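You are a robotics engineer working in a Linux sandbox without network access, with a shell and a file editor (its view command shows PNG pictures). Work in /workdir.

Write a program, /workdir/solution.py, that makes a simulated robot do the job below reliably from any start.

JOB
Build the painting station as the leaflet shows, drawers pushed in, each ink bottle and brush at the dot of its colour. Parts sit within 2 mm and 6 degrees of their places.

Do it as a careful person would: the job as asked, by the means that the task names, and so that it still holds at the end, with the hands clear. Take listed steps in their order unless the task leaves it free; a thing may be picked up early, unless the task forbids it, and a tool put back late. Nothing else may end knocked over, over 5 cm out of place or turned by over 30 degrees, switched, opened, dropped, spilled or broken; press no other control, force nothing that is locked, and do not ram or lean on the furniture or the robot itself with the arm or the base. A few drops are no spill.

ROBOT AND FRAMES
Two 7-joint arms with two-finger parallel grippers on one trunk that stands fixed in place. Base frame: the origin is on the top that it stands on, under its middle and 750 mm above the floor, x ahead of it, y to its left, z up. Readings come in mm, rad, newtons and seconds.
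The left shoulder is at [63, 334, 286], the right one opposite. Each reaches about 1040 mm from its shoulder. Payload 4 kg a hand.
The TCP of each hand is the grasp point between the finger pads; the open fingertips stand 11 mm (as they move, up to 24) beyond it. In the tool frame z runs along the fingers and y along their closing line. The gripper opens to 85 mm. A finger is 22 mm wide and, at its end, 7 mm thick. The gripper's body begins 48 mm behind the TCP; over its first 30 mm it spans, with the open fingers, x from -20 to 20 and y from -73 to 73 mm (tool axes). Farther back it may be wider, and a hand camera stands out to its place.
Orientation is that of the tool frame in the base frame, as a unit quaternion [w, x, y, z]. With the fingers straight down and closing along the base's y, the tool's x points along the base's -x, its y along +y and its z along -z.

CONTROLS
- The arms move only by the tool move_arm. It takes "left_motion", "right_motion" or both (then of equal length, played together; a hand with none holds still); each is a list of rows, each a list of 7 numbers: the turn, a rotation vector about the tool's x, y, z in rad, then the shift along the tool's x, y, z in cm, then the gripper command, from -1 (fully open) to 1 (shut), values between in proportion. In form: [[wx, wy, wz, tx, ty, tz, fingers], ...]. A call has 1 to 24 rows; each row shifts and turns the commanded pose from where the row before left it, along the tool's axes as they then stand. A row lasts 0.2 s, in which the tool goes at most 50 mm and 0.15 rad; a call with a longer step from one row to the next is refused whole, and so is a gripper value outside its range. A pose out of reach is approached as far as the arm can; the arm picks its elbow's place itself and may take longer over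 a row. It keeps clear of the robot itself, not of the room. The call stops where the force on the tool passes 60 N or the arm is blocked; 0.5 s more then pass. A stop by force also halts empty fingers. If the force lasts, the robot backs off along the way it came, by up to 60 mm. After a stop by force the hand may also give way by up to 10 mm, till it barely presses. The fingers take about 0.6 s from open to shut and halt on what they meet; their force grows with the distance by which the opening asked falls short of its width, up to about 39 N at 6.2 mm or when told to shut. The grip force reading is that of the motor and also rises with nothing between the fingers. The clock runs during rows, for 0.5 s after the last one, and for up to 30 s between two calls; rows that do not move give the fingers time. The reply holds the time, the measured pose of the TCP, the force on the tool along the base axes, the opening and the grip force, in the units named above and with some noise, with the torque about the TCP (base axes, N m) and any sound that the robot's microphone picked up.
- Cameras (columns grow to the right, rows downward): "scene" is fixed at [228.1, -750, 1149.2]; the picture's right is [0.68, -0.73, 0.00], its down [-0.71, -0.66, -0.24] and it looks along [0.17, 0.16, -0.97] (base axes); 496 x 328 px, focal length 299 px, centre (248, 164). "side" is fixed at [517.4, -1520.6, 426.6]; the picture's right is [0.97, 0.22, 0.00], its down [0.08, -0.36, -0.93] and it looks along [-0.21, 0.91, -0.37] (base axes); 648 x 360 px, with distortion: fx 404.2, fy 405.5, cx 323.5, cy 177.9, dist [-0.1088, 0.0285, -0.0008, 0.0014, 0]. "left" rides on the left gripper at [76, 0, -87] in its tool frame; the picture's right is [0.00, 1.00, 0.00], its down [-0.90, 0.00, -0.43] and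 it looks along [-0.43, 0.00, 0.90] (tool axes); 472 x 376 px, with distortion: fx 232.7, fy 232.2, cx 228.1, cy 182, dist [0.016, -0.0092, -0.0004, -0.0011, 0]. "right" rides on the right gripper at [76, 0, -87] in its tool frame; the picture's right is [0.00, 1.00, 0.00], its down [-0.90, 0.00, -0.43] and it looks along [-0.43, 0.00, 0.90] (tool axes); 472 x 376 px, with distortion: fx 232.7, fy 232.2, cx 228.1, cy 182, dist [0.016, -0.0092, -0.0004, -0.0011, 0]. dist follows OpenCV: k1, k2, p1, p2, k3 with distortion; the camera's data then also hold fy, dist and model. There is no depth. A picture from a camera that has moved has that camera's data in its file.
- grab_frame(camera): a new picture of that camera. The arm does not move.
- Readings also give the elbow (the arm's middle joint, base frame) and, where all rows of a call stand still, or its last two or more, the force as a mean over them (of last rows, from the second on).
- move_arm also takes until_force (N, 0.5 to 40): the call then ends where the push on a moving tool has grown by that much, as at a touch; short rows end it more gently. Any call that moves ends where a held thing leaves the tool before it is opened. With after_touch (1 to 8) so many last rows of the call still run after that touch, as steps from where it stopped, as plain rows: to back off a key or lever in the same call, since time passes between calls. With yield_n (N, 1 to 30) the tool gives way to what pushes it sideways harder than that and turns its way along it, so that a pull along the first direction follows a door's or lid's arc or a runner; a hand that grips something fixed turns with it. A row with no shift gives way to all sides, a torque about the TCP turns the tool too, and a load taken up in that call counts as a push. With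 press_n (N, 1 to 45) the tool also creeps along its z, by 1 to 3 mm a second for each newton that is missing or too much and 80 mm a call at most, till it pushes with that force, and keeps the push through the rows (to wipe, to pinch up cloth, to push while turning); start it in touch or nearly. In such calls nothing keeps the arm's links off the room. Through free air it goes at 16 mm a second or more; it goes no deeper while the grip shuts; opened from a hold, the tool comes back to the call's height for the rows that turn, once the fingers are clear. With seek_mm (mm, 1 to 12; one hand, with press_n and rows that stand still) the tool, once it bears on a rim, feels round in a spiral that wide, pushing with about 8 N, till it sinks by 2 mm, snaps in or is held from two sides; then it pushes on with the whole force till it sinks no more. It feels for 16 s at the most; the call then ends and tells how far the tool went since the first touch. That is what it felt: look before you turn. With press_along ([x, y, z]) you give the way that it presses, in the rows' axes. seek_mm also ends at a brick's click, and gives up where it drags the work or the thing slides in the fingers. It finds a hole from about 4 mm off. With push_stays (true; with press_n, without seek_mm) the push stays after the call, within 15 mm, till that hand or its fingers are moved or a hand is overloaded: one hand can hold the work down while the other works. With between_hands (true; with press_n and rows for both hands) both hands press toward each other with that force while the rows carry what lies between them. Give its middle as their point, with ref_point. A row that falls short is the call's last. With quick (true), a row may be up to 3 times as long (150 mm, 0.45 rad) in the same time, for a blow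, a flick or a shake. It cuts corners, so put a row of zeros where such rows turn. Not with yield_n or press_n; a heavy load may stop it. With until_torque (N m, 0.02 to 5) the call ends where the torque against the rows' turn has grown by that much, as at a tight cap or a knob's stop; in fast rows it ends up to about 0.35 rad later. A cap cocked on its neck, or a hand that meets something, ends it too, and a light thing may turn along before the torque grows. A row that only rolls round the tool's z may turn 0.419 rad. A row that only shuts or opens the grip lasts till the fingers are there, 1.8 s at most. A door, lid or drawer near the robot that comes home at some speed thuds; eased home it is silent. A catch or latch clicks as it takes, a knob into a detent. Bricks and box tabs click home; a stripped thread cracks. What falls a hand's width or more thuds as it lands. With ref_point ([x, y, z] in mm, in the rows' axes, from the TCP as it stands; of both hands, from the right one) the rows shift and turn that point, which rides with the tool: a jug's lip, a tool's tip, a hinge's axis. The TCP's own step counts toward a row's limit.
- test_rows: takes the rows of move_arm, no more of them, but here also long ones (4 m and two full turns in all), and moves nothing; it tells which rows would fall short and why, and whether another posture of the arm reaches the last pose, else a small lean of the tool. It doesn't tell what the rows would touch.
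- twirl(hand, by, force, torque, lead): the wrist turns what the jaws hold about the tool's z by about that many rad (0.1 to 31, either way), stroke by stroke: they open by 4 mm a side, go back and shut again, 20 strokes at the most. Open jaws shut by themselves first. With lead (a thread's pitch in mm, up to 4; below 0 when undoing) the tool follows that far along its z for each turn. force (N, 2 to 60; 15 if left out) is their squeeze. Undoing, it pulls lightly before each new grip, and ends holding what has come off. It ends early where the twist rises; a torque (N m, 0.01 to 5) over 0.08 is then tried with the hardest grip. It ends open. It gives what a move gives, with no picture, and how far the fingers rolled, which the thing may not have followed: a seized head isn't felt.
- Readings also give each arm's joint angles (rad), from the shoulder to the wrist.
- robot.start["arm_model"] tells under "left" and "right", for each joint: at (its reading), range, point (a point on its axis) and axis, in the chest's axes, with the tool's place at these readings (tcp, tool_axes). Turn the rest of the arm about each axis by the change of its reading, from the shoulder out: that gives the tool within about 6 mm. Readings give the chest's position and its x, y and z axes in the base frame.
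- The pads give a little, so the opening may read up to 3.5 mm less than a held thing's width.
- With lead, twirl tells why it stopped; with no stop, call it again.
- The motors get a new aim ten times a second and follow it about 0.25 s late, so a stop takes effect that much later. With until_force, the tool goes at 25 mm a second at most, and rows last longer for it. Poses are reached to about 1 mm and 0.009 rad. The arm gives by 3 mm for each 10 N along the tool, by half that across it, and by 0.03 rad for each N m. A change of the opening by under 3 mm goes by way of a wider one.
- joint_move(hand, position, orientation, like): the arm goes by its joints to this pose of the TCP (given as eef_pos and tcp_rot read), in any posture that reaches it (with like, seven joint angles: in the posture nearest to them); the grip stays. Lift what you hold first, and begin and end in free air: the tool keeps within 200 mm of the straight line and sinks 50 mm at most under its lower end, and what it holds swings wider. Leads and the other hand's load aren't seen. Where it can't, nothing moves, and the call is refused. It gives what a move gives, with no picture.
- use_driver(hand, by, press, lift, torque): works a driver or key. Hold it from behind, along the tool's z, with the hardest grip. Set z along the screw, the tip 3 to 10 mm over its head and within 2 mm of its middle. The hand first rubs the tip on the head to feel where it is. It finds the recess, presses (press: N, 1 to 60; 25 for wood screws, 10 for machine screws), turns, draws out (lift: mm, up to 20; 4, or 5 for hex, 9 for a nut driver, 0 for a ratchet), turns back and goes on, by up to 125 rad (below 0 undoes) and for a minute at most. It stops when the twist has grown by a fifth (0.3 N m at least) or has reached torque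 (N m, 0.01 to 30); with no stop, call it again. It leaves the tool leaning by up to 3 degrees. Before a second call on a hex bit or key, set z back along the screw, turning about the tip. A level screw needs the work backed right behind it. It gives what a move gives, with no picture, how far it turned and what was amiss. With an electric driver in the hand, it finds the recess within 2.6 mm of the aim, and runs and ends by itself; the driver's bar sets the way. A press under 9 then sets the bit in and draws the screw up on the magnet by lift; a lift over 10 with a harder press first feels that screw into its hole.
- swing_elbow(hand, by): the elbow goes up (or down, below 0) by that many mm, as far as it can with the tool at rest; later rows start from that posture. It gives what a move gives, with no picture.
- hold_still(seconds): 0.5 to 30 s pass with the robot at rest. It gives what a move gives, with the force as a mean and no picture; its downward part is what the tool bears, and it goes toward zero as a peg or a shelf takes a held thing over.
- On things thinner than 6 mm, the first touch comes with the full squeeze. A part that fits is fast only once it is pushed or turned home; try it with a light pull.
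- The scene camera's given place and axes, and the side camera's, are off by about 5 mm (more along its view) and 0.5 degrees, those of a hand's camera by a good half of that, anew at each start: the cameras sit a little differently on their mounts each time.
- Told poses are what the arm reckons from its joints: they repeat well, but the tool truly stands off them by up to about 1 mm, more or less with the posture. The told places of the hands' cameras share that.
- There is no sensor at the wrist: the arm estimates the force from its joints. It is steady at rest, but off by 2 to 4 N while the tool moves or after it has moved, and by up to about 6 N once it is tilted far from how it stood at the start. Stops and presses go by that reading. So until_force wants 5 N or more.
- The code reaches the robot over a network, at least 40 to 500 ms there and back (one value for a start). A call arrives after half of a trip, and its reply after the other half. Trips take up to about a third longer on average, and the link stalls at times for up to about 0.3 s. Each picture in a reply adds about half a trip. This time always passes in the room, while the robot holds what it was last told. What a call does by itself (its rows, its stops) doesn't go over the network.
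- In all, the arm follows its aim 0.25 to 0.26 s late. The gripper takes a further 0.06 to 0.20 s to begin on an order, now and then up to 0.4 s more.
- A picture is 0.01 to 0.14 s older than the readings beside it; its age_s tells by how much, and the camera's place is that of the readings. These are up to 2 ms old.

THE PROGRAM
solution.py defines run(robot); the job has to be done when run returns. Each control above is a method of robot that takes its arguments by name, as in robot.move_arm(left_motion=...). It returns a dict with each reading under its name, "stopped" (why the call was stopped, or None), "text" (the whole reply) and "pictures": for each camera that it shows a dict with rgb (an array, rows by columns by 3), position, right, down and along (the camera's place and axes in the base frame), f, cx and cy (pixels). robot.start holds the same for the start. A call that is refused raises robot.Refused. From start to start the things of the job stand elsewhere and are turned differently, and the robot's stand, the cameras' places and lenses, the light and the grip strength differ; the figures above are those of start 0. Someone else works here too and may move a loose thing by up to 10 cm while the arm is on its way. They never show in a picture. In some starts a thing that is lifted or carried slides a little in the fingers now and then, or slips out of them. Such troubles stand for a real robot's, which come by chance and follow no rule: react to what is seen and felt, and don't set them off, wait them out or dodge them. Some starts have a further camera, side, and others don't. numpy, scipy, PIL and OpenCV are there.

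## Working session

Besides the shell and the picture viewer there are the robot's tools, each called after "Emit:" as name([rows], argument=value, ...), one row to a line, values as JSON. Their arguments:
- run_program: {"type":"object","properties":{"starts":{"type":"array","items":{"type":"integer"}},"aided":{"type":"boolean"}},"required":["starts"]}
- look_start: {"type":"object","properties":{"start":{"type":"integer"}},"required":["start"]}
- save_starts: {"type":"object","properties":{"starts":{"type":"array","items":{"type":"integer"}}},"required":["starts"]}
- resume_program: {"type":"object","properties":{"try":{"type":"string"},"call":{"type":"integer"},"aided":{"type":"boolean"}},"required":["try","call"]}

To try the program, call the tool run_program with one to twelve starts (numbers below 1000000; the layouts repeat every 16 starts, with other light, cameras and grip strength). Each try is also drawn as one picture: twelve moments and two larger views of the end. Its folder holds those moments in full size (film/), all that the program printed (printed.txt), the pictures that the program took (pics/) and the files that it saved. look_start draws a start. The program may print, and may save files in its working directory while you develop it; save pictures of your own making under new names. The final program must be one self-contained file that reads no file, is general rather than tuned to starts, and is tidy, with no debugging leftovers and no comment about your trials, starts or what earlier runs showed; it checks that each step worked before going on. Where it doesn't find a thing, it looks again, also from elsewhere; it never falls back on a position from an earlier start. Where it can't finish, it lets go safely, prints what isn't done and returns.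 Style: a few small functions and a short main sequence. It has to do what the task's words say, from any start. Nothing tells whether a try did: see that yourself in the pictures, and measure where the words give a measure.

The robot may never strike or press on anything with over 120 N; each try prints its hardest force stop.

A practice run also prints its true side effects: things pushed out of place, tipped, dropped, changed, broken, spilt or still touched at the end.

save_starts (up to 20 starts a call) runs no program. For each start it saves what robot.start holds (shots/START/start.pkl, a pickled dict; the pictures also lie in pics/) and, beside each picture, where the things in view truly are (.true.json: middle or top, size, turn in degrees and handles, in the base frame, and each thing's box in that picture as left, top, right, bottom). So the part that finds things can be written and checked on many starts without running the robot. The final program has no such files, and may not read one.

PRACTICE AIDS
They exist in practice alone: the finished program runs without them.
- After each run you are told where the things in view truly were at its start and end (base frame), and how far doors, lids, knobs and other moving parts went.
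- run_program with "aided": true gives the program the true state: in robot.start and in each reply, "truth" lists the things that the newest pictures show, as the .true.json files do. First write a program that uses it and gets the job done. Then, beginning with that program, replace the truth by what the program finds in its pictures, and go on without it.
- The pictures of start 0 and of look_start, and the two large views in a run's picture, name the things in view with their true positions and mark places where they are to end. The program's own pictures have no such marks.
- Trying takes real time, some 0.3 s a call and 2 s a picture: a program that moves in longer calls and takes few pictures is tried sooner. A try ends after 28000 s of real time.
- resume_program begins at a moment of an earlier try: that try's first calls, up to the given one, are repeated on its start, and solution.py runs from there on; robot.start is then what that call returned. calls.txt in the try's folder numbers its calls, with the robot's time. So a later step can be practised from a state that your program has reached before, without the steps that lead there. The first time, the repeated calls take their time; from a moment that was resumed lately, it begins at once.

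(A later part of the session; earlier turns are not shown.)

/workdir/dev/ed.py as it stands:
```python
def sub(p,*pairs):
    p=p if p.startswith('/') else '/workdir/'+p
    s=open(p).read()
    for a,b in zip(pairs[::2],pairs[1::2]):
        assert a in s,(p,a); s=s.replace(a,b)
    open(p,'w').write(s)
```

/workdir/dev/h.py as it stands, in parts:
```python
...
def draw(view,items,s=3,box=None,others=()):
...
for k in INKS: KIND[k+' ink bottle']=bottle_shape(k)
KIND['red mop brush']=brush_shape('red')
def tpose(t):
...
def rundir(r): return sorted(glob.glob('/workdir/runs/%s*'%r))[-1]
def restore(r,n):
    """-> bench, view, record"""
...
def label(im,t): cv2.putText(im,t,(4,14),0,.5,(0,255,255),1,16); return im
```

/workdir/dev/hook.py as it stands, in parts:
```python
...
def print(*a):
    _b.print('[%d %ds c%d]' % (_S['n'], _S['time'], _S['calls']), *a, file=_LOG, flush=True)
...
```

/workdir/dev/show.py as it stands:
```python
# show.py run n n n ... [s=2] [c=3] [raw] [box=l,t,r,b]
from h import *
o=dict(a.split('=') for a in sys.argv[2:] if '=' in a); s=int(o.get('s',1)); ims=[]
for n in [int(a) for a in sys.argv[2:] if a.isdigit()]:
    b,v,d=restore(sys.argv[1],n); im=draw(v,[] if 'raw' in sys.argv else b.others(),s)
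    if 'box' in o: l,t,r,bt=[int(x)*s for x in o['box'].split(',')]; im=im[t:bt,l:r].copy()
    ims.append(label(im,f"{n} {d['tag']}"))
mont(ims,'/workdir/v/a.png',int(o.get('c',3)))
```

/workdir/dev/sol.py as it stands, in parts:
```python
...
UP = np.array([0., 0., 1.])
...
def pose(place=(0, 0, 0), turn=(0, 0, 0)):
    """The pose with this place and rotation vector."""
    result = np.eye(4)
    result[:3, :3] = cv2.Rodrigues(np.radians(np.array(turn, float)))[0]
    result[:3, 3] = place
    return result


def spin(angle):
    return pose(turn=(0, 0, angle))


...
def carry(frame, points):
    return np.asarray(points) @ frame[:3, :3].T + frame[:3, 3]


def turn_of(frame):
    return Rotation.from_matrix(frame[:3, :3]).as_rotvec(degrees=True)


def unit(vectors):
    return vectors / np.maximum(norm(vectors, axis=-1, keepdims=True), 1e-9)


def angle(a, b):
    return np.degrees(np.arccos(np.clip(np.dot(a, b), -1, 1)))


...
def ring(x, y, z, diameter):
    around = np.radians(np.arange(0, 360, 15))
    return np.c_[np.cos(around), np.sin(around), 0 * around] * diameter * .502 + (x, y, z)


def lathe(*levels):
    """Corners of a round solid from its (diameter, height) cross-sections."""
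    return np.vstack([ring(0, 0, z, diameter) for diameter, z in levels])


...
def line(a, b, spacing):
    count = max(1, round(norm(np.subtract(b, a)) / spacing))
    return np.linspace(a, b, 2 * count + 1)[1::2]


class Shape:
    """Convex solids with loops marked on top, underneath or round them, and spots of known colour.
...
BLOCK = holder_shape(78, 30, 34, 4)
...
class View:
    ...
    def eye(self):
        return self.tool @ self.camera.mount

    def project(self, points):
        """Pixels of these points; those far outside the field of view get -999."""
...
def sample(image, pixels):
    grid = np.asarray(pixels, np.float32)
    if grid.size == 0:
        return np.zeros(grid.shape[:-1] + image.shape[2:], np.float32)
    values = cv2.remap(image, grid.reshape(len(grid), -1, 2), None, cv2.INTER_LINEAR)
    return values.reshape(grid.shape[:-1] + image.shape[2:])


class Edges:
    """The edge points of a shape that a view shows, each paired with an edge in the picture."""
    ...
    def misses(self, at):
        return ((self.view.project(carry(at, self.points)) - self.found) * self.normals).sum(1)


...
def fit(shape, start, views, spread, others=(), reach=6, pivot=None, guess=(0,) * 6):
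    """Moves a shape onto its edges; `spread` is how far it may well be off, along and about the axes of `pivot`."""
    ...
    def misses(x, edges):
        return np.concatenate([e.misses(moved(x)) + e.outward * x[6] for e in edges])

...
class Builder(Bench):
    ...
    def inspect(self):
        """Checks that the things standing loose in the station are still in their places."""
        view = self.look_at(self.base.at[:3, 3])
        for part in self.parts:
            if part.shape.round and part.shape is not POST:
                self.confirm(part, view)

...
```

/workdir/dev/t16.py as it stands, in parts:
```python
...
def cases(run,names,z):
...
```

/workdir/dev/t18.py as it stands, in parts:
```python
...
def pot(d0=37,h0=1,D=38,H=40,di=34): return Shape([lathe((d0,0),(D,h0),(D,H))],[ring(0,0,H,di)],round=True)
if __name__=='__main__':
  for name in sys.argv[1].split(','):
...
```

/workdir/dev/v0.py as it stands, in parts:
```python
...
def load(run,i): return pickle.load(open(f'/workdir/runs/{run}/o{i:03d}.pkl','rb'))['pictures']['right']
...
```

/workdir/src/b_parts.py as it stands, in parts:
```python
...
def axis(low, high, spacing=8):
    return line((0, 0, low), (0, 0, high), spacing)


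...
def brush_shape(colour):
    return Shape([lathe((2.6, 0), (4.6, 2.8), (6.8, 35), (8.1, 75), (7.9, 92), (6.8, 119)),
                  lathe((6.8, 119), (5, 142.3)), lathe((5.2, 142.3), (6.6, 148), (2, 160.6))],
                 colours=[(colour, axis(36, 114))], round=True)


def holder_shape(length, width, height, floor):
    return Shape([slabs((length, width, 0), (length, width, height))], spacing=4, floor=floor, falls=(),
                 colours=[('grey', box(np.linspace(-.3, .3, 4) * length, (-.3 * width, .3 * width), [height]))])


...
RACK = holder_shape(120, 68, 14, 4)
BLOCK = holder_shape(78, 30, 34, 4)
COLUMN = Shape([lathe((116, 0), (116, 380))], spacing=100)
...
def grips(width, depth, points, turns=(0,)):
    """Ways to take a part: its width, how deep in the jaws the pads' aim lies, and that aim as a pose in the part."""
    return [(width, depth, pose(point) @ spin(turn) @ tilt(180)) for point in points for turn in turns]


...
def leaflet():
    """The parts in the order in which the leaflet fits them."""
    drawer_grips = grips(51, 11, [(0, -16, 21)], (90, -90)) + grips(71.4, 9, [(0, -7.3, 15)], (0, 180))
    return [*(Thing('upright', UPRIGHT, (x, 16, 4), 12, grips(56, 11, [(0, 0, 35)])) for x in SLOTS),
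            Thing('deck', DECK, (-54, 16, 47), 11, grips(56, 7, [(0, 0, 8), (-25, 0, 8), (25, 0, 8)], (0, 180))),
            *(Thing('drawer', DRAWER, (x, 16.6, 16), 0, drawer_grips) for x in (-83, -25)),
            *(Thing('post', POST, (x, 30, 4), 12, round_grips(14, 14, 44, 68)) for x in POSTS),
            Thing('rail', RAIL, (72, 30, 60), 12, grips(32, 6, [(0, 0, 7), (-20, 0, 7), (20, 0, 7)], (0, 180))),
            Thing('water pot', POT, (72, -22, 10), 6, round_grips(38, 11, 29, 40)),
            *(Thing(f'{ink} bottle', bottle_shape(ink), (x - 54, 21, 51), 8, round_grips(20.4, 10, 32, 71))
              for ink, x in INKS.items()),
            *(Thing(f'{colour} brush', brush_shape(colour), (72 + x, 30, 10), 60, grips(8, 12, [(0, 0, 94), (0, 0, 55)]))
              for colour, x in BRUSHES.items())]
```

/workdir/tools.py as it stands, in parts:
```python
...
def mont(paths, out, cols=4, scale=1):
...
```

```bash
cd /workdir/dev; grep -n "" ../runs/018_start42/log.txt | sed -n '/red brush$/,+22p' | cut -c1-200; python show.py 018_start42 114 115 116 117 118 119 s=3 c=3 box=130,60,330,290 raw
```

```text
197:[114 746s c350] red brush
198:[115 751s c352]    plan red brush [ 240.4 -357.1   13.6] score 0.87 cost 3.0 tilt 30/30
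199:[116 761s c356]    hold [ 0.38  0.37 -0.22] [-0.3  0.   0.1] agree 0.82
200:[117 771s c361]    hold [-1.25 -0.3  -0.56] [ 0.2 -0.5 -0.1] agree 0.89
201:[117 771s c361]    goal [1.12 0.14 0.04] [ 0.  -0.  -0.2] agree 0.81
202:[118 773s c363]    hold [ 0.53  0.01 -0.91] [-0.   0.6  0. ] agree 0.81
203:[118 773s c363]    goal [-0.21 -0.5   0.23] [ 0.  -0.1  0.2] agree 0.88
204:[118 775s c364]    seat [ 1.81 -0.6  62.76] [-0.  -0.3  0.2] True
205:[118 793s c365]    feel: None | ["right joints allow a turn about the tool's z of: [2.094, -6.283]", 'the right tool went since the first touch: [-1.9, -0.5, -4.9]']
206:[119 793s c366]    hold [-2.54  0.27 -0.34] [-0.2 -1.3  0.1] agree 0.63
207:[119 793s c366]    seat [ 1.89 -1.45 58.95] [-0.  -1.7  1.2] False
208:[119 793s c366] red brush: it did not go in
209:[120 799s c371]    hold [-3.62 -0.31 -0.37] [ 0.1 -2.  -0. ] agree 0.55
210:[120 799s c371]    slid: [-3.8 -0.1 -0.4] [ 0.2 -6.6 -0. ] agree 0.87
211:[120 799s c371] red brush: it has shifted in the fingers
212:[121 805s c376]    hold [-0.23 -0.02 -0.12] [ 0.1 -0.1 -0. ] agree 0.89
213:[121 805s c376]    goal [-0.03  0.56  0.3 ] [ 0.1 -0.  -0.1] agree 0.77
214:[122 807s c378]    hold [0.23 0.11 0.03] [-0.   0.1  0. ] agree 0.85
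215:[122 807s c378]    goal [-0.06 -0.12  0.03] [0.  0.  0.1] agree 0.79
216:[122 809s c379]    seat [ 0.79 -0.43 62.87] [0.1 0.  0.3] True
217:[122 826s c380]    feel: None | ["right joints allow a turn about the tool's z of: [2.094, -6.109]", 'the right tool went since the first touch: [1.1, -0.1, -2.7]']
218:[123 826s c381]    hold [-3.72 -0.21 -0.82] [ 0.1 -2.1 -0. ] agree 0.79
219:[123 826s c381]    seat [ 6.18 -2.45 61.16] [-0.6 -2.8  0.7] False
```

View /workdir/v/a.png

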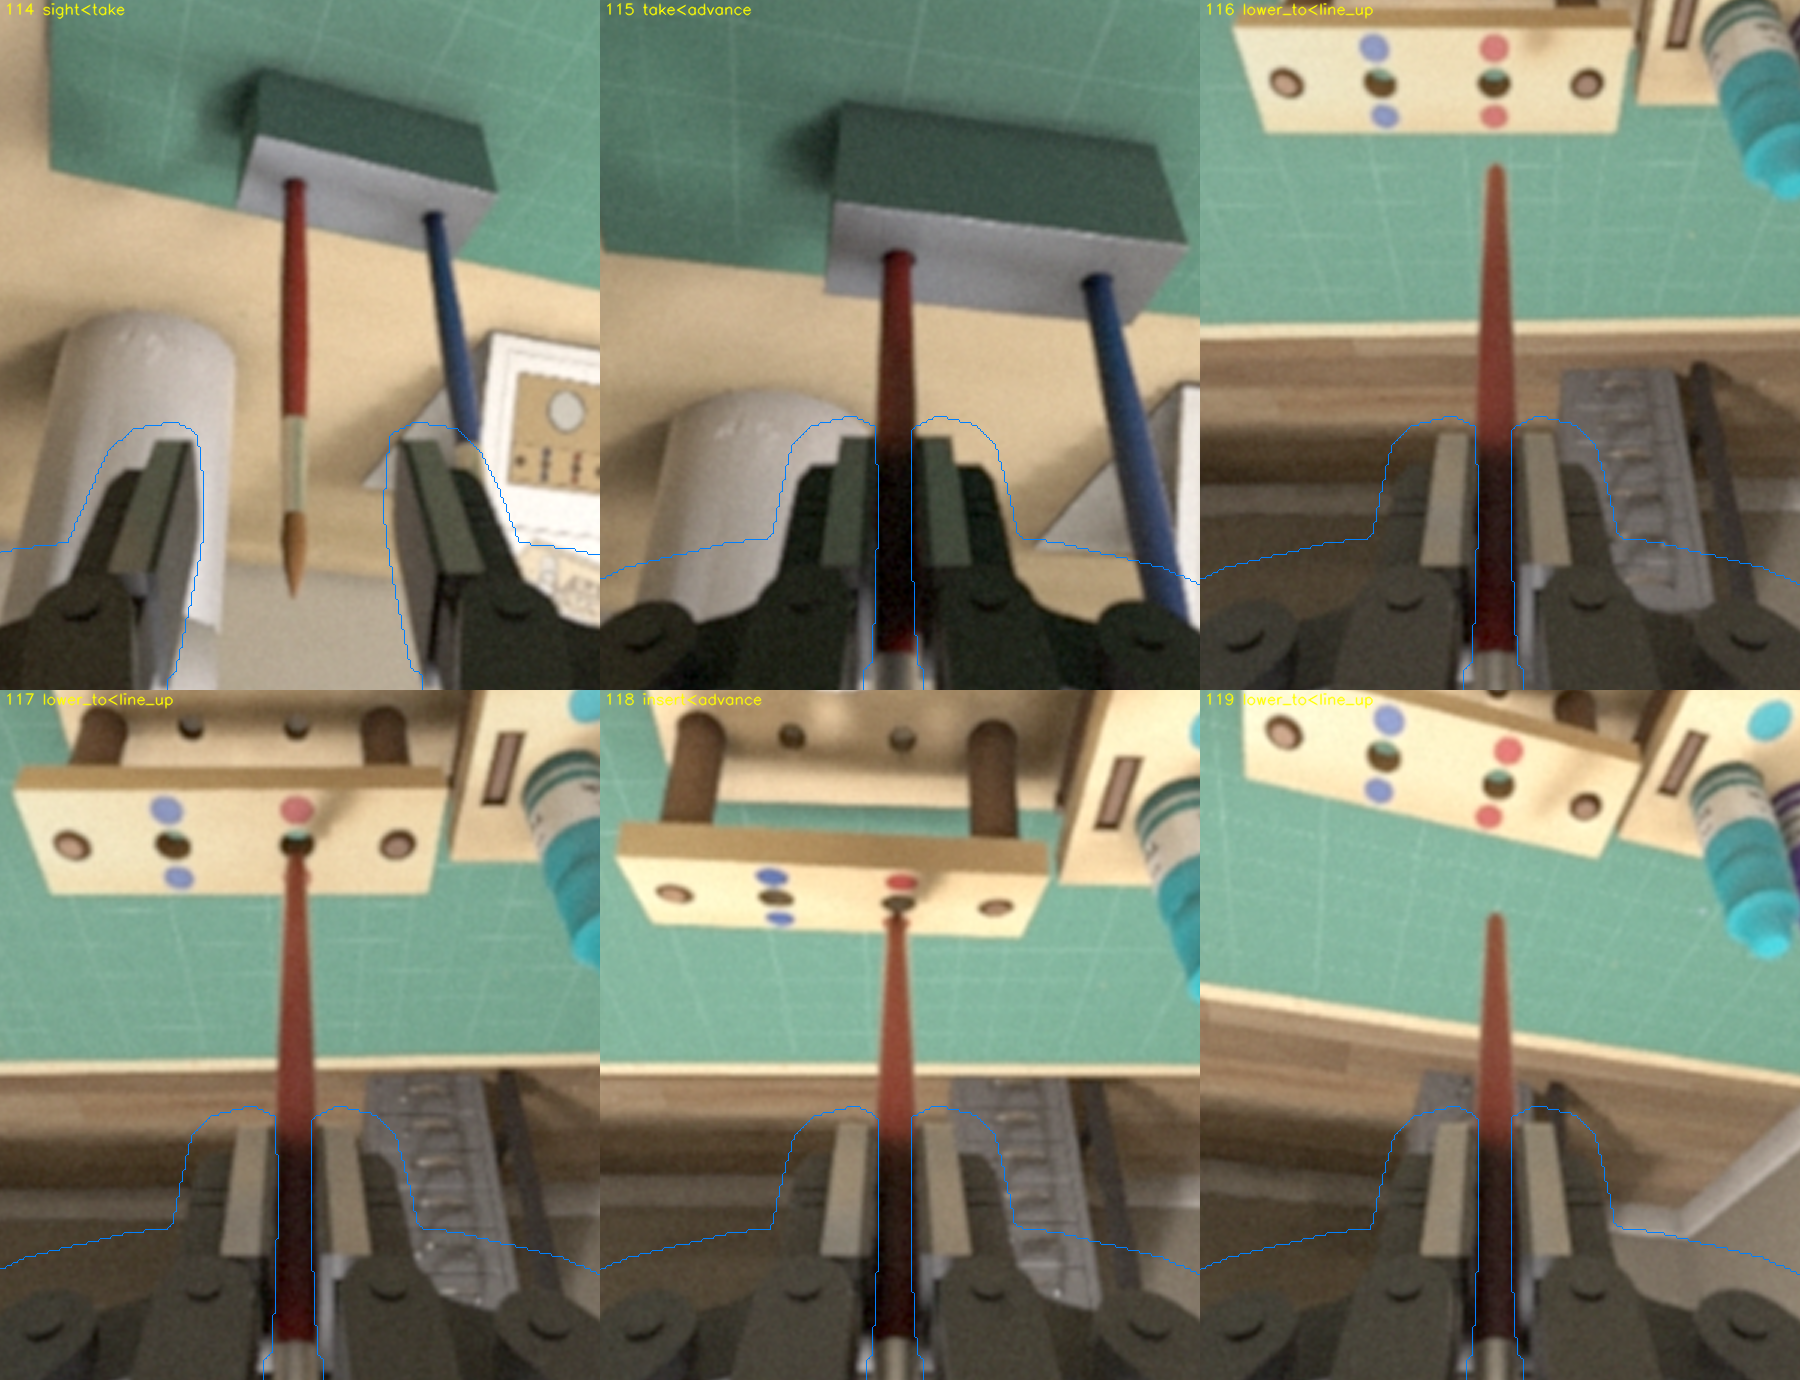

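```bash
cd /workdir/dev; cat t18.py; cat > t25.py <<'E'
from h import *
def events(run):
    out=[]
    for f in sorted(glob.glob(rundir(run)+'/v*.pkl')):
        d=pickle.load(open(f,'rb')); out.append((int(f[-7:-4]),d['tag'],d['state'],d['truth']))
    return out
R=[os.path.basename(r) for r in sorted(glob.glob('/workdir/runs/01[68]_start*'))]
if __name__=='__main__':
  for run in R:
    ev=events(run); tr=[t for e in ev[:8] for t in e[3] or [] if t['name']=='red mop brush'][0]
    b,v,d=restore(run,12); names=[t.name for t in b.things]
    for nm in ('red brush','blue brush'):
        k=names.index(nm); blk=b.things[2].at
        n=[e[0] for e,f in zip(ev,ev[1:]) if e[1].startswith('take') and f[2]['held']==k]
        if not n: continue
        s=ev[n[0]][2]['at'][k]; s0=b.things[k].at; m=b.things[k].shape.middle
        print(run,nm[:3],n[0],'survey',carry(inv(blk),carry(s0,m)).round(1),'%.1f'%angle(s0[:3,2],UP),'sight',carry(inv(blk),carry(s,m)).round(1),'%.1f'%angle(s[:3,2],UP),'truth',carry(inv(blk),tr['centre']).round(1) if nm[0]=='r' else '',tr['size'] if run==R[0] else '')
E
python t25.py
```

```text
# t18.py part runs... : joint dims from sight + in-hand views with one shared pose
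from h import *
import inspect,copy
def events(run,names,z,shape):
    out=[]; n=12
    while os.path.exists(f'{rundir(run)}/v{n+3:03d}.pkl'):
        d=pickle.load(open(f'{rundir(run)}/v{n+1:03d}.pkl','rb'))
        if d['tag'].startswith('take'):
            b2,v2,_=restore(run,n+2); p=b2.held
            if p is not None and names in p.name and p.at[2,2]>.99 and abs(p.at[2,3]-z)<2.5:
                b,v,_=restore(run,n); _,v1,_=restore(run,n+1); b3,v3,d3=restore(run,n+3)
                at=pose((*p.at[:2,3],z))@(np.eye(4) if shape.round else spin(turn_of(p.at)[2])); o=b.others(b.things[b2.things.index(p)])
                at=fit(shape,at,[v],(2,2,.005,.02,.02,1),o,4)
                t1=v1.tool.copy(); piv=pose(carry(at,shape.middle))@spin(np.degrees(np.arctan2(-t1[0,1],t1[1,1])))
                a1=fit(shape,at,[v1],(.05,2,.005,.5,.02,.02 if shape.round else 2),o,5,piv)
                v1.tool=at@inv(a1)@t1; v2.tool=v1.tool
                out.append(([v,v1,v2],at,[o,o,[]])); 
        n+=1
    return out
def tune(name,make,q,cases,steps=(.8,.4,.2),spread=(2,2,.005,.02,.02,1)):
    q=dict(q); poses=[c[1] for c in cases]
    def score(q,upd=False,show=False):
        s=make(**q); tot=np.zeros(3)
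        for k,(vs,at,others) in enumerate(cases):
            a=poses[k]
            piv=pose(carry(a,s.middle)); mv=lambda x: piv@pose(x[:3],x[3:6])@inv(piv)@a
            for size in (3,2):
                E=[Edges(v,s,a,o,size) for v,o in zip(vs,others)]; w=np.concatenate([e.weights for e in E]); m=np.concatenate([e.misses(a) for e in E])
                J=np.stack([(np.concatenate([e.misses(pose(d)@a) for e in E])-m)/.01 for d in np.eye(3)[:2]*.01],1); st=np.zeros(2)
                for _ in range(3):
                    W=w/(1+((m+J@st)/.6)**2); st=-np.linalg.solve(J.T*W@J+.1*np.eye(2),J.T*W@m)
                a=pose((*st,0))@a
            if upd: poses[k]=a
            for i,e in enumerate(E):
                m=e.misses(a); tot[i]+=(e.weights*np.exp(-.5*(m/.45)**2)).sum()/(len(m)+1)
        if show: print(tot/len(cases))
        return tot.mean()/len(cases)
    score(q,True); best=b0=score(q,True,True)
    for st in steps:
        for k in q:
            for d in (st,-st):
                n=0
                while n<8:
                    r={**q,k:q[k]+d}; s=score(r)
                    if s>best+5e-4: q,best=r,s; n+=1; score(q,True)
                    else: break
                if n: break
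        print(name,round(b0,3),round(best,3),{k:round(v,2) for k,v in q.items()},flush=True)
    score(q,True,True); s=make(**q)
    ims=[]
    for (vs,_,_),a in list(zip(cases,poses))[::max(1,len(cases)//3)][:3]:
        ims+=[draw(v,[(s,a)],5,(carry(a,s.middle),60)) for v in (vs[0],vs[2])]
    mont(ims,f'/workdir/v/{name[:3]}.png',3)
def bottle(d0=19.5,h0=.6,d1=20.6,h1=43.5,d2=18,h2=46,d3=18,h3=61,d4=11.5,h4=65,d5=9.7,h5=70,d6=7.5,h6=71.3,lab=34.2,l2=17):
    return Shape([lathe((d0,0),(d1,h0),(d1,h1),(d2,h2)),lathe((d2,h2),(d3,h3),(d4,h4)),lathe((d4,h4),(d5,h5),(d6,h6))],bands=[ring(0,0,lab,d1),ring(0,0,l2,d1)],round=True)
def brush(d0=3.4,h1=3,d1=4.8,d2=6.4,d3=7.5,d4=7.6,d5=6.2,f0=118.5,e0=6,e1=5,f1=142.5,b0=5.2,b1=5.8,H=161):
    return Shape([lathe((d0,0),(d1,h1),(d2,35),(d3,75),(d4,95),(d5,f0)),lathe((e0,f0),(e1,f1)),lathe((b0,f1),(b1,148),(2,H))],round=True)
def upright(c=.75,hc=1.5,sh=43,tw=20,th=52.5,H=54,ct=1.25,T=6,W=56):
    return Shape([slabs((T-2*c,W-2*c,0),(T,W,hc),(T,W,sh)),slabs((T,tw,sh),(T,tw,th),(T-2*ct,tw-2*ct,H))])
def post(d0=12.2,h0=1.5,sh=56.2,d=9,h=65.3,d2=6.5,H=68,D=14):
    return Shape([lathe((d0,0),(D,h0),(D,sh)),lathe((d,sh),(d,h),(d2,H))],round=True)
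def pot(d0=37,h0=1,D=38,H=40,di=34): return Shape([lathe((d0,0),(D,h0),(D,H))],[ring(0,0,H,di)],round=True)
if __name__=='__main__':
  for name in sys.argv[1].split(','):
    f=globals()[name]; z=dict(bottle=9,brush=13,upright=13,post=9,pot=9)[name]
    q={k:p.default for k,p in inspect.signature(f).parameters.items()}
    C=sum((events(r,name,z,f(**q)) for r in sys.argv[2:]),[]); print(len(C)); tune(name,f,q,C)
016_start0 red 105 survey [-24.2   0.7  83.4] 0.2 sight [-25.1   3.5  84.4] 0.0 truth [-23.3  -0.2  83.7] [8.0, 8.0, 161.0]
016_start0 blu 114 survey [23.7  0.5 84.2] 0.1 sight [24.4  1.  83.3] 0.0 truth  [8.0, 8.0, 161.0]
016_start1 red 95 survey [-24.3   1.3  83.9] 0.3 sight [-23.3   1.8  84.3] 0.1 truth [-22.6  -0.5  84.8] 
016_start1 blu 104 survey [23.2 -0.2 84.2] 0.1 sight [25.2  0.7 84.3] 0.1 truth  
016_start5 red 103 survey [-23.8   0.8  83.4] 0.2 sight [-23.1   0.5  83.5] 0.1 truth [-22.8  -0.1  83.8] 
016_start5 blu 109 survey [23.8  0.3 83.3] 0.5 sight [25.  -0.  83.4] 0.0 truth  
016_start9 red 102 survey [-24.1   0.3  83.8] 0.2 sight [-24.    3.4  84.3] 0.0 truth [-23.6  -0.3  84.6] 
016_start9 blu 108 survey [24.1  0.7 83.9] 0.3 sight [25.   2.6 84.2] 0.1 truth  
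018_start34 red 95 survey [-24.2   0.2  83.5] 0.1 sight [-26.2   1.7  84.3] 0.0 truth [-23.4  -0.2  84.4] 
018_start34 blu 101 survey [23.9  0.  83.3] 0.3 sight [22.5  2.1 84.2] 0.0 truth  
018_start35 red 95 survey [-24.    0.   83.9] 0.1 sight [-25.2   1.   84.3] 0.2 truth [-24.5   1.5  84.8] 
018_start35 blu 101 survey [24.3  0.4 84.1] 0.1 sight [22.6  1.2 84.1] 0.2 truth  
018_start38 red 95 survey [-24.    0.8  84. ] 0.2 sight [-24.1   2.8  84.2] 0.1 truth [-23.2   0.7  84.2] 
018_start38 blu 101 survey [24.   0.8 84.2] 0.1 sight [24.3  2.2 84.2] 0.2 truth  
018_start39 red 98 survey [-24.4   1.1  84. ] 0.0 sight [-24.5   2.8  84.3] 0.1 truth [-23.5   1.2  84.3] 
018_start39 blu 107 survey [23.6  0.7 84.2] 0.2 sight [23.5  1.9 83.6] 0.1 truth  
018_start40 red 95 survey [23.8 -0.6 84.3] 0.0 sight [24.7 -3.5 84.4] 0.1 truth [23.5 -0.7 84.1] 
018_start40 blu 104 survey [-24.1  -0.8  84.1] 0.1 sight [-24.5  -1.8  83.5] 0.0 truth  
018_start42 red 115 survey [-24.4   0.6  84.1] 0.1 sight [-25.7   3.   85.1] 0.1 truth [-24.   -0.4  85.2] 
018_start45 red 101 survey [23.8 -1.  83.9] 0.1 sight [26.6 -0.4 84.2] 0.1 truth [24.   0.3 83.5] 
018_start45 blu 107 survey [-24.   -0.7  83.8] 0.1 sight [-22.   -1.3  84.4] 0.1 truth  
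018_start47 red 106 survey [-24.1   0.9  84. ] 0.1 sight [-25.1  -0.2  83.3] 0.1 truth [-24.5   0.2  84.1] 
```

```bash
cd /workdir/dev; cat > t26.py <<'E'
from t25 import *
C=[]
for run in R:
    ev=events(run); b0,_,_=restore(run,12); names=[t.name for t in b0.things]
    for nm in ('red brush','blue brush'):
        k=names.index(nm)
        n=[e[0] for e,f in zip(ev,ev[1:]) if e[1].startswith('take') and f[2]['held']==k]
        if n: C.append((run,n[0],k))
pickle.dump(C,open('brush_events.pkl','wb'))
ims=[]
for run,n,k in [C[i] for i in (0,1,8,9,12,16)]:
    b0,_,_=restore(run,12); b,v,d=restore(run,n-1); blk=fit(BLOCK,b.things[2].at,[v],(2,2,.3,.2,.2,2),[],4)
    side=np.sign(carry(inv(blk),b0.things[k].at[:3,3])[0]); at=blk@pose((24*side,0,4))
    im=draw(v,[(BLOCK,blk),(b.things[k].shape,at)],5); c=v.project(carry(at,(0,0,85)))
    for z in (30,119,142.3,161):
        p=((v.project(carry(at,(0,0,z))+4*unit(v.eye[:3,3]-carry(at,(0,0,z)))*(1,1,0)*(z<150))+.5)*5).astype(int); cv2.line(im,(p[0]+30,p[1]),(p[0]+50,p[1]),(0,255,255))
    ims.append(label(cv2.getRectSubPix(im,(300,1100),tuple(float(x) for x in (c+.5)*5)),run))
mont(ims,'/workdir/v/a.png',6)
E
python t26.py
```

```text
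(no output)
```

View /workdir/v/a.png

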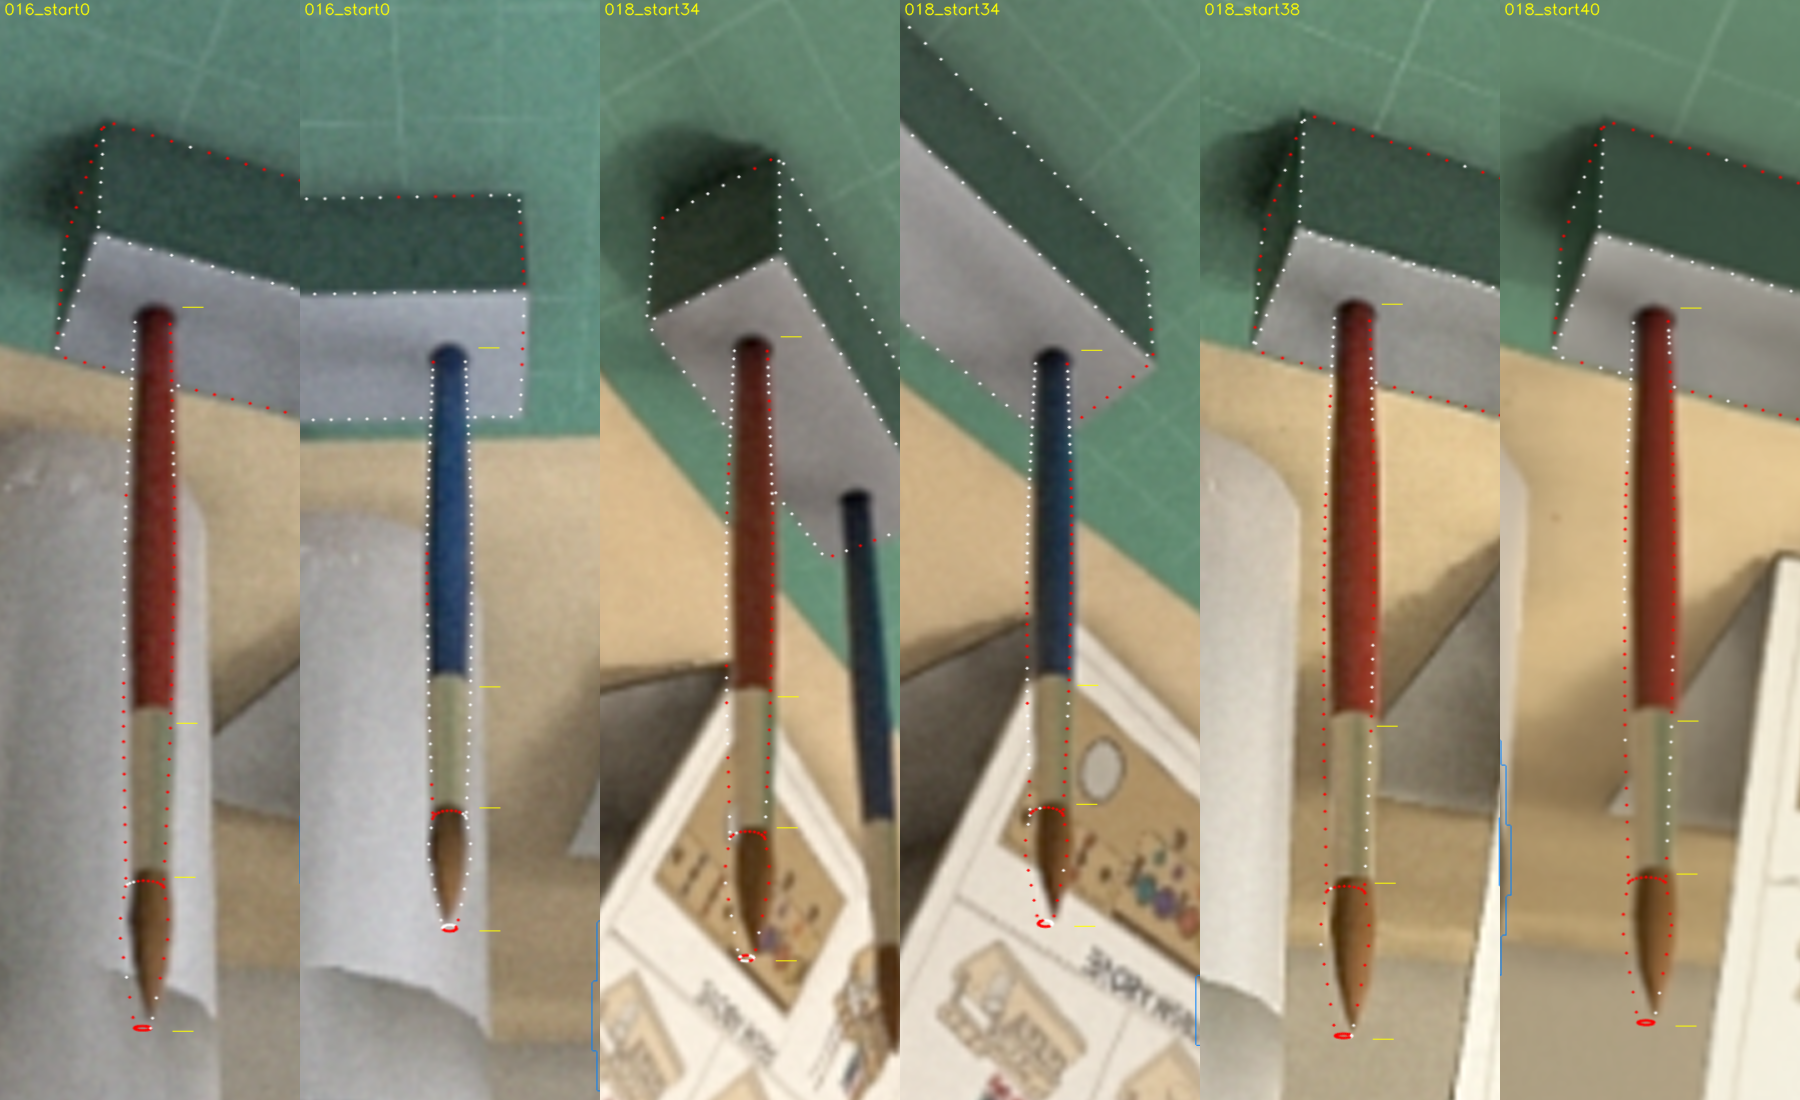

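```bash
cd /workdir/dev; cat > t27.py <<'E'
from t25 import *
C=pickle.load(open('brush_events.pkl','rb'))
def trans(v,at,lo,hi,r):
    u=carry(inv(at),v.eye[:3,3])*(1,1,0); u=unit(u)*r; z=np.arange(lo,hi,.1); s=np.array([-u[1],u[0],0])*.3
    p=sum(sample(v.image,v.project(carry(at,u+k*s+z[:,None]*UP))) for k in (-1,0,1))/3
    g=norm(p[8:]-p[:-8],axis=1)/norm(p.mean(0)); g=np.convolve(g,np.ones(5)/5,'same'); return z[4:-4][g.argmax()]
rows=[]
for run,n,k in C:
    b0,_,_=restore(run,12); b,v,d=restore(run,n-1); _,v1,_=restore(run,n); b2,v2,_=restore(run,n+1)
    blk=fit(BLOCK,b.things[2].at,[v],(2,2,.05,.05,.05,2),[(b.things[k].shape,b.things[k].at)],4); blk1=fit(BLOCK,blk,[v1],(2,2,.05,.05,.05,2),[(b.things[k].shape,b.things[k].at)],4)
    side=np.sign(carry(inv(blk),b0.things[k].at[:3,3])[0]); at=blk@pose((23.5*side,0,4)); at1=blk1@pose((23.5*side,0,4))
    hold=inv(v1.tool)@at1; a2=v2.tool@hold
    # lateral offsets
    sh=b.things[k].shape; piv=pose(at[:3,3])@spin(np.degrees(np.arctan2(*(v.eye[:2,3]-at[:2,3])[::-1])))
    f=fit(sh,at,[v],(.01,2,.01,2,.01,.01),[(BLOCK,blk)],4,piv); o=inv(piv)@f@inv(at)@piv
    o2=fit(sh,a2,[v2],(.01,2,.01,2,.01,.01),[],4,pose(a2[:3,3])@spin(np.degrees(np.arctan2(-v2.tool[0,1],v2.tool[1,1]))))
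    r=[trans(v,f,110,125,3.3),trans(v,f,135,146,2.6),trans(v2,o2,110,125,3.3),trans(v2,o2,-7,7,1.3),o[1,3],turn_of(o)[0],angle(v1.tool[:3,2],-UP),*(blk1[:2,3]-blk[:2,3])]
    rows.append(r); print(run,b.things[k].name[:3],np.array(r).round(1))
print(np.median(rows,0),np.std(rows,0))
E
python t27.py
```

```text
016_start0 red [116.6 140.7 117.   -2.3   0.1   0.1  30.2   0.    0. ]
016_start0 blu [117.2 141.1 117.8  -2.5  -0.6  -0.1  30.   -0.4  -0.8]
016_start1 red [117.2 141.3 117.5  -1.3  -0.1  -0.1  30.2   0.4  -0.2]
016_start1 blu [117.7 141.3 117.2  -2.2  -0.6  -0.1  29.8  -0.4  -0.4]
016_start5 red [117.5 141.7 117.6  -5.9   0.1   0.1  30.1   0.1  -0. ]
016_start5 blu [117.8 141.9 118.1  -1.3  -0.6   0.1  30.1  -0.5  -1.1]
016_start9 red [116.6 141.1 117.1  -1.9   0.2   0.1  30.   -0.1   0.7]
016_start9 blu [116.6 140.6 117.1  -1.6  -0.1   0.1  30.3   0.1  -0.6]
018_start34 red [117.4 141.1 117.4  -2.    0.    0.3  30.1   0.1  -0.1]
018_start34 blu [117.6 141.5 117.    0.1  -0.5   0.3  30.   -0.    0. ]
018_start35 red [118.1 142.1 117.7  -2.1   0.1   0.4  30.3   0.2   0. ]
018_start35 blu [117.9 142.1 117.8  -1.1  -0.5   0.6  29.9  -0.4  -0.1]
018_start38 red [116.6 141.1 117.1  -2.    0.1   0.2  30.2   0.3  -0.1]
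018_start38 blu [116.2 140.9 117.2  -1.6  -0.4   0.2  30.3  -0.1   0.1]
018_start39 red [116.9 141.  117.4  -1.4   0.1   0.3  30.   -0.3  -0.1]
018_start39 blu [116.8 141.1 117.9  -2.1  -0.5   0.   30.1  -0.1  -0.8]
018_start40 red [117.  140.8 117.   -2.1  -0.    0.1  30.1   0.2   0. ]
018_start40 blu [116.8 141.1 117.8  -2.2  -0.4   0.1  30.   -0.7   0.1]
018_start42 red [117.  141.  117.3  -1.3   0.3   0.1  30.    0.4  -0.7]
018_start45 red [116.4 140.8 116.6  -1.9   0.    0.3  30.5   0.6   0.1]
018_start45 blu [117.3 141.4 117.1  -0.4  -0.4   0.3  30.    0.1   0. ]
018_start47 red [117.  141.5 117.8  -2.6   0.    0.1  30.    0.3  -0.3]
[117.   141.1  117.35  -1.95  -0.05   0.15  30.07   0.06  -0.08] [0.5  0.41 0.37 1.08 0.3  0.16 0.14 0.33 0.38]
```

```bash
cd /workdir/dev; cat > t28.py <<'E'
from t25 import *
import re
C=pickle.load(open('brush_events.pkl','rb')); ims=[]
for run,n,k in C:
    b0,_,_=restore(run,12); b,v,d=restore(run,n-1); _,v1,_=restore(run,n); b3,v3,d3=restore(run,n+3); b2,v2,_=restore(run,n+1)
    o=[(b.things[k].shape,b.things[k].at)]
    blk=fit(BLOCK,b.things[2].at,[v,v1],(2,2,.05,.05,.05,2),o,4)
    side=np.sign(carry(inv(blk),b0.things[k].at[:3,3])[0]); at1=blk@pose((23.5*side,0,4)); hold=inv(v1.tool)@at1
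    if not d3['tag'].startswith('insert'): continue
    l=[l for l in open(rundir(run)+'/log.txt') if l.startswith('[%d '%(n+3)) and 'seat' in l][0]; N=[float(x) for x in re.findall(r'-?\d+\.?\d*',l.split('seat')[1])]
    goal=b3.base.at@b3.things[k].goal; est=b3.arm.tool@b3.hold
    dz=((b3.arm.tool@hold)[:3,3]-est[:3,3])
    print(run,b.things[k].name[:3],'seat',N[:3],'geo z %.1f'%(N[2]+dz[2]),'geo-est',(spin(-np.degrees(np.arctan2(-v3.tool[0,1],v3.tool[1,1])))[:3,:3]@dz).round(1),'base z %.1f'%b3.base.at[2,3])
    a2=v2.tool@hold; ims.append(draw(v2,[(b.things[k].shape,a2)],10,(a2[:3,3],14)))
mont(ims[:12],'/workdir/v/a.png',6)
E
python t28.py
```

```text
016_start0 red seat [2.27, -0.81, 2.32] geo z 2.5 geo-est [ 1.8 -0.1  0.2] base z 8.7
016_start0 blu seat [1.15, -0.53, 8.99] geo z 8.4 geo-est [ 2.2 -0.6 -0.6] base z 8.7
016_start1 red seat [0.95, -0.03, 61.53] geo z 62.7 geo-est [ 1.  -0.2  1.2] base z 8.7
016_start1 blu seat [0.69, 1.01, 63.87] geo z 63.5 geo-est [ 2.2 -0.5 -0.3] base z 8.4
016_start5 red seat [-0.27, 0.69, 2.11] geo z 1.3 geo-est [ 2.  -0.2 -0.8] base z 8.9
016_start5 blu seat [-0.31, 1.91, 62.62] geo z 62.2 geo-est [ 0.9 -1.1 -0.4] base z 8.9
016_start9 red seat [0.21, 0.52, 3.68] geo z 2.1 geo-est [ 3.3  0.1 -1.6] base z 8.7
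016_start9 blu seat [-0.02, 0.99, 62.39] geo z 63.0 geo-est [1.  0.2 0.6] base z 8.7
018_start34 red seat [-0.5, 1.34, 0.31] geo z 0.3 geo-est [ 1.4 -0.1 -0.1] base z 8.4
018_start34 blu seat [0.85, -0.11, -0.87] geo z 0.7 geo-est [-0.8 -1.1  1.6] base z 8.4
018_start35 red seat [-1.77, -0.62, -1.39] geo z -0.3 geo-est [0.6 0.7 1.1] base z 8.6
018_start35 blu seat [-0.13, 0.18, 0.66] geo z -0.1 geo-est [ 2.  -0.4 -0.7] base z 8.5
018_start38 red seat [1.33, 0.87, -0.67] geo z -0.2 geo-est [1.3 0.5 0.5] base z 8.9
018_start38 blu seat [0.42, 1.09, 6.92] geo z 6.5 geo-est [ 2.3 -1.1 -0.4] base z 8.6
018_start39 red seat [-0.37, -0.16, 0.79] geo z -0.0 geo-est [ 2.1 -0.2 -0.8] base z 8.6
018_start39 blu seat [-0.34, -0.08, -3.67] geo z -1.1 geo-est [ 0.6 -0.3  2.6] base z 8.9
018_start40 red seat [-0.57, 1.18, -0.09] geo z 0.1 geo-est [1.2 0.2 0.2] base z 8.9
018_start40 blu seat [-0.41, 0.66, -0.27] geo z -1.0 geo-est [ 2.7  0.3 -0.8] base z 8.8
018_start42 red seat [1.81, -0.6, 62.76] geo z 61.1 geo-est [ 3.3  0.5 -1.6] base z 8.5
018_start45 red seat [-0.28, -0.47, 0.92] geo z 1.2 geo-est [ 1.4 -0.2  0.3] base z 8.7
018_start45 blu seat [0.36, -0.96, 61.9] geo z 61.3 geo-est [ 1.  -0.5 -0.6] base z 8.5
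018_start47 red seat [1.89, -1.14, 7.64] geo z 6.1 geo-est [ 3.8 -0.3 -1.5] base z 8.8
```

View /workdir/v/a.png

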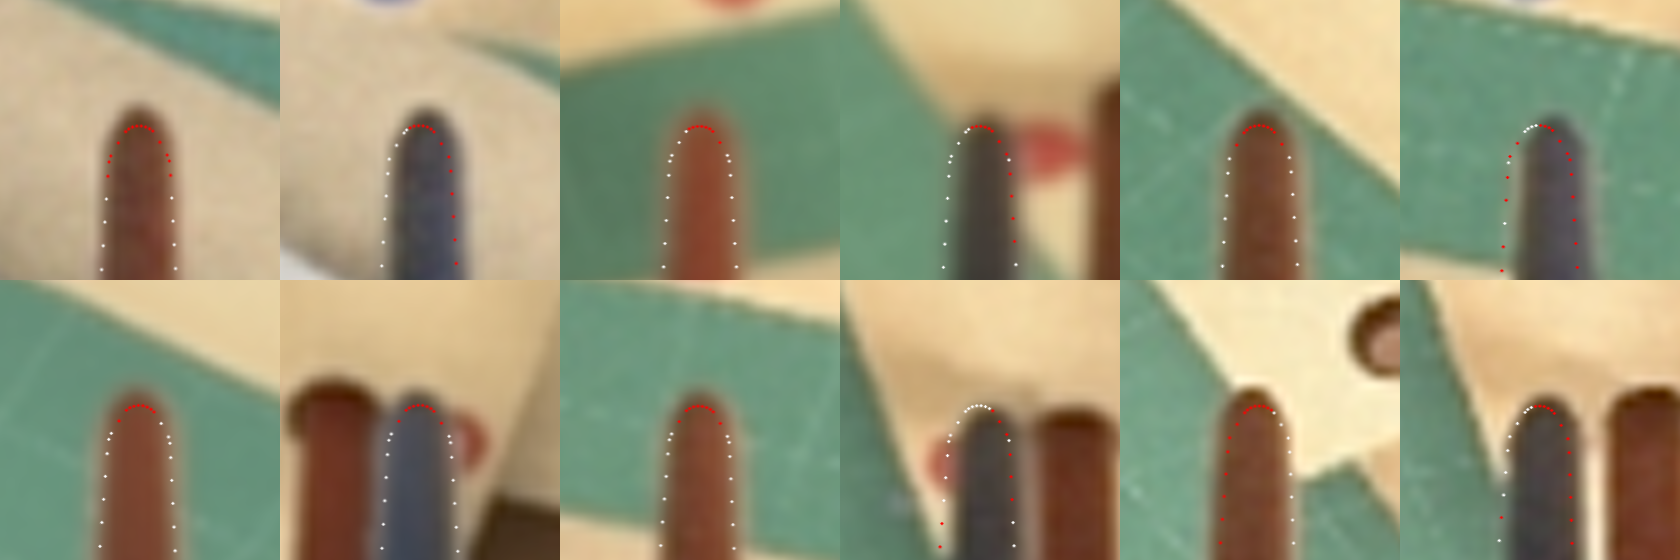

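```bash
cd /workdir; cat > dev/e1.py <<'E'
from ed import sub
sub('src/b_parts.py','''    return Shape([lathe((2.6, 0), (4.6, 2.8), (6.8, 35), (8.1, 75), (7.9, 92), (6.8, 119)),
                  lathe((6.8, 119), (5, 142.3)), lathe((5.2, 142.3), (6.6, 148), (2, 160.6))],
                 colours=[(colour, axis(36, 114))], round=True)''','''    return Shape([lathe((2.6, 0), (4.6, 2.8), (6.8, 35), (8.1, 75), (7.9, 92), (6.8, 119.1), (5.2, 143.1)),
                  lathe((5.2, 143.1), (6.6, 149), (1.5, 162))], bands=[ring(0, 0, 119.1, 7), ring(0, 0, 143.1, 5.4)],
                 colours=[(colour, axis(36, 114))], round=True)''',
'holder_shape(78, 30, 34, 4)','holder_shape(78, 30, 34, 2)',
"(72 + x, 30, 10), 60, grips(8, 12, [(0, 0, 94), (0, 0, 55)])","(72 + x, 30, 8), 62, grips(8, 12, [(0, 0, 94), (0, 0, 55)])")
E
PYTHONPATH=dev python dev/e1.py; cd dev; cat > t29.py <<'E'
from t18 import *
C=pickle.load(open('brush_events.pkl','rb')); cases=[]
for run,n,k in C:
    b0,_,_=restore(run,12); b,v,d=restore(run,n-1); _,v1,_=restore(run,n); b2,v2,_=restore(run,n+1); sh=b.things[k].shape
    blk=fit(BLOCK,b.things[2].at,[v,v1],(2,2,.05,.05,.05,2),[(sh,b.things[k].at)],4)
    side=np.sign(carry(inv(blk),b0.things[k].at[:3,3])[0]); at=blk@pose((23.7*side,0,2))
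    piv=pose(carry(at,(0,0,80)))@spin(np.degrees(np.arctan2(-v1.tool[0,1],v1.tool[1,1])))
    a2=v2.tool@inv(v1.tool)@at; piv2=v2.tool@inv(v1.tool)@piv; o=[(BLOCK,blk)]
    lat=(.005,2,.005,1,.005,.005)
    cases.append([(v,fit(sh,at,[v],lat,o,4,piv),o),(v1,fit(sh,at,[v1],lat,o,4,piv),o),(v2,fit(sh,a2,[v2],lat,[],4,piv2),[])])
def brush(d0=2.6,h1=2.8,d1=4.6,d2=6.8,d3=8.1,d4=7.9,d5=6.8,f0=119.1,f1=143.1,e1=5.2,b1=6.6,hb=149,b2=1.5,H=162):
    return Shape([lathe((d0,0),(d1,h1),(d2,35),(d3,75),(d4,92),(d5,f0),(e1,f1)),lathe((e1,f1),(b1,hb),(b2,H))],bands=[ring(0,0,f0,d5+.2),ring(0,0,f1,e1+.2)],round=True)
q={k:p.default for k,p in inspect.signature(brush).parameters.items()}
def sc(q):
    s=brush(**q); t=0
    for c in cases:
        for v,a,o in c:
            e=Edges(v,s,a,o,2); m=e.misses(a); t+=(e.weights*np.exp(-.5*(m/.6)**2)).sum()/(len(m)+1)
    return t/len(cases)/3
best=sc(q); print(best)
for st in (.6,.3,.15):
    for k in q:
        for d in (st,-st):
            n=0
            while n<6:
                r={**q,k:q[k]+d}; s=sc(r)
                if s>best+3e-4: q,best=r,s; n+=1
                else: break
            if n: break
    print(round(best,3),{k:round(v,2) for k,v in q.items()},flush=True)
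s=brush(**q); print(len(s.points)); mont([draw(v,[(s,a)],4,(carry(a,(0,0,80)),100)) for v,a,o in (cases[0][0],cases[9][2],cases[16][1])],'/workdir/v/a.png',3)
E
python t29.py
```

```text
0.7798312463880003
0.82 {'d0': 2.6, 'h1': 2.8, 'd1': 5.2, 'd2': 7.4, 'd3': 8.1, 'd4': 8.5, 'd5': 6.2, 'f0': 119.1, 'f1': 143.1, 'e1': 5.2, 'b1': 6.6, 'hb': 149, 'b2': 0.9, 'H': 162}
0.835 {'d0': 2.6, 'h1': 3.4, 'd1': 4.9, 'd2': 7.1, 'd3': 8.4, 'd4': 8.8, 'd5': 6.2, 'f0': 119.1, 'f1': 143.1, 'e1': 5.2, 'b1': 6.6, 'hb': 149.3, 'b2': 0.6, 'H': 162}
0.837 {'d0': 2.6, 'h1': 3.4, 'd1': 4.9, 'd2': 6.95, 'd3': 8.4, 'd4': 8.8, 'd5': 6.2, 'f0': 119.1, 'f1': 143.1, 'e1': 5.35, 'b1': 6.6, 'hb': 149.45, 'b2': 0.6, 'H': 162}
1752
```

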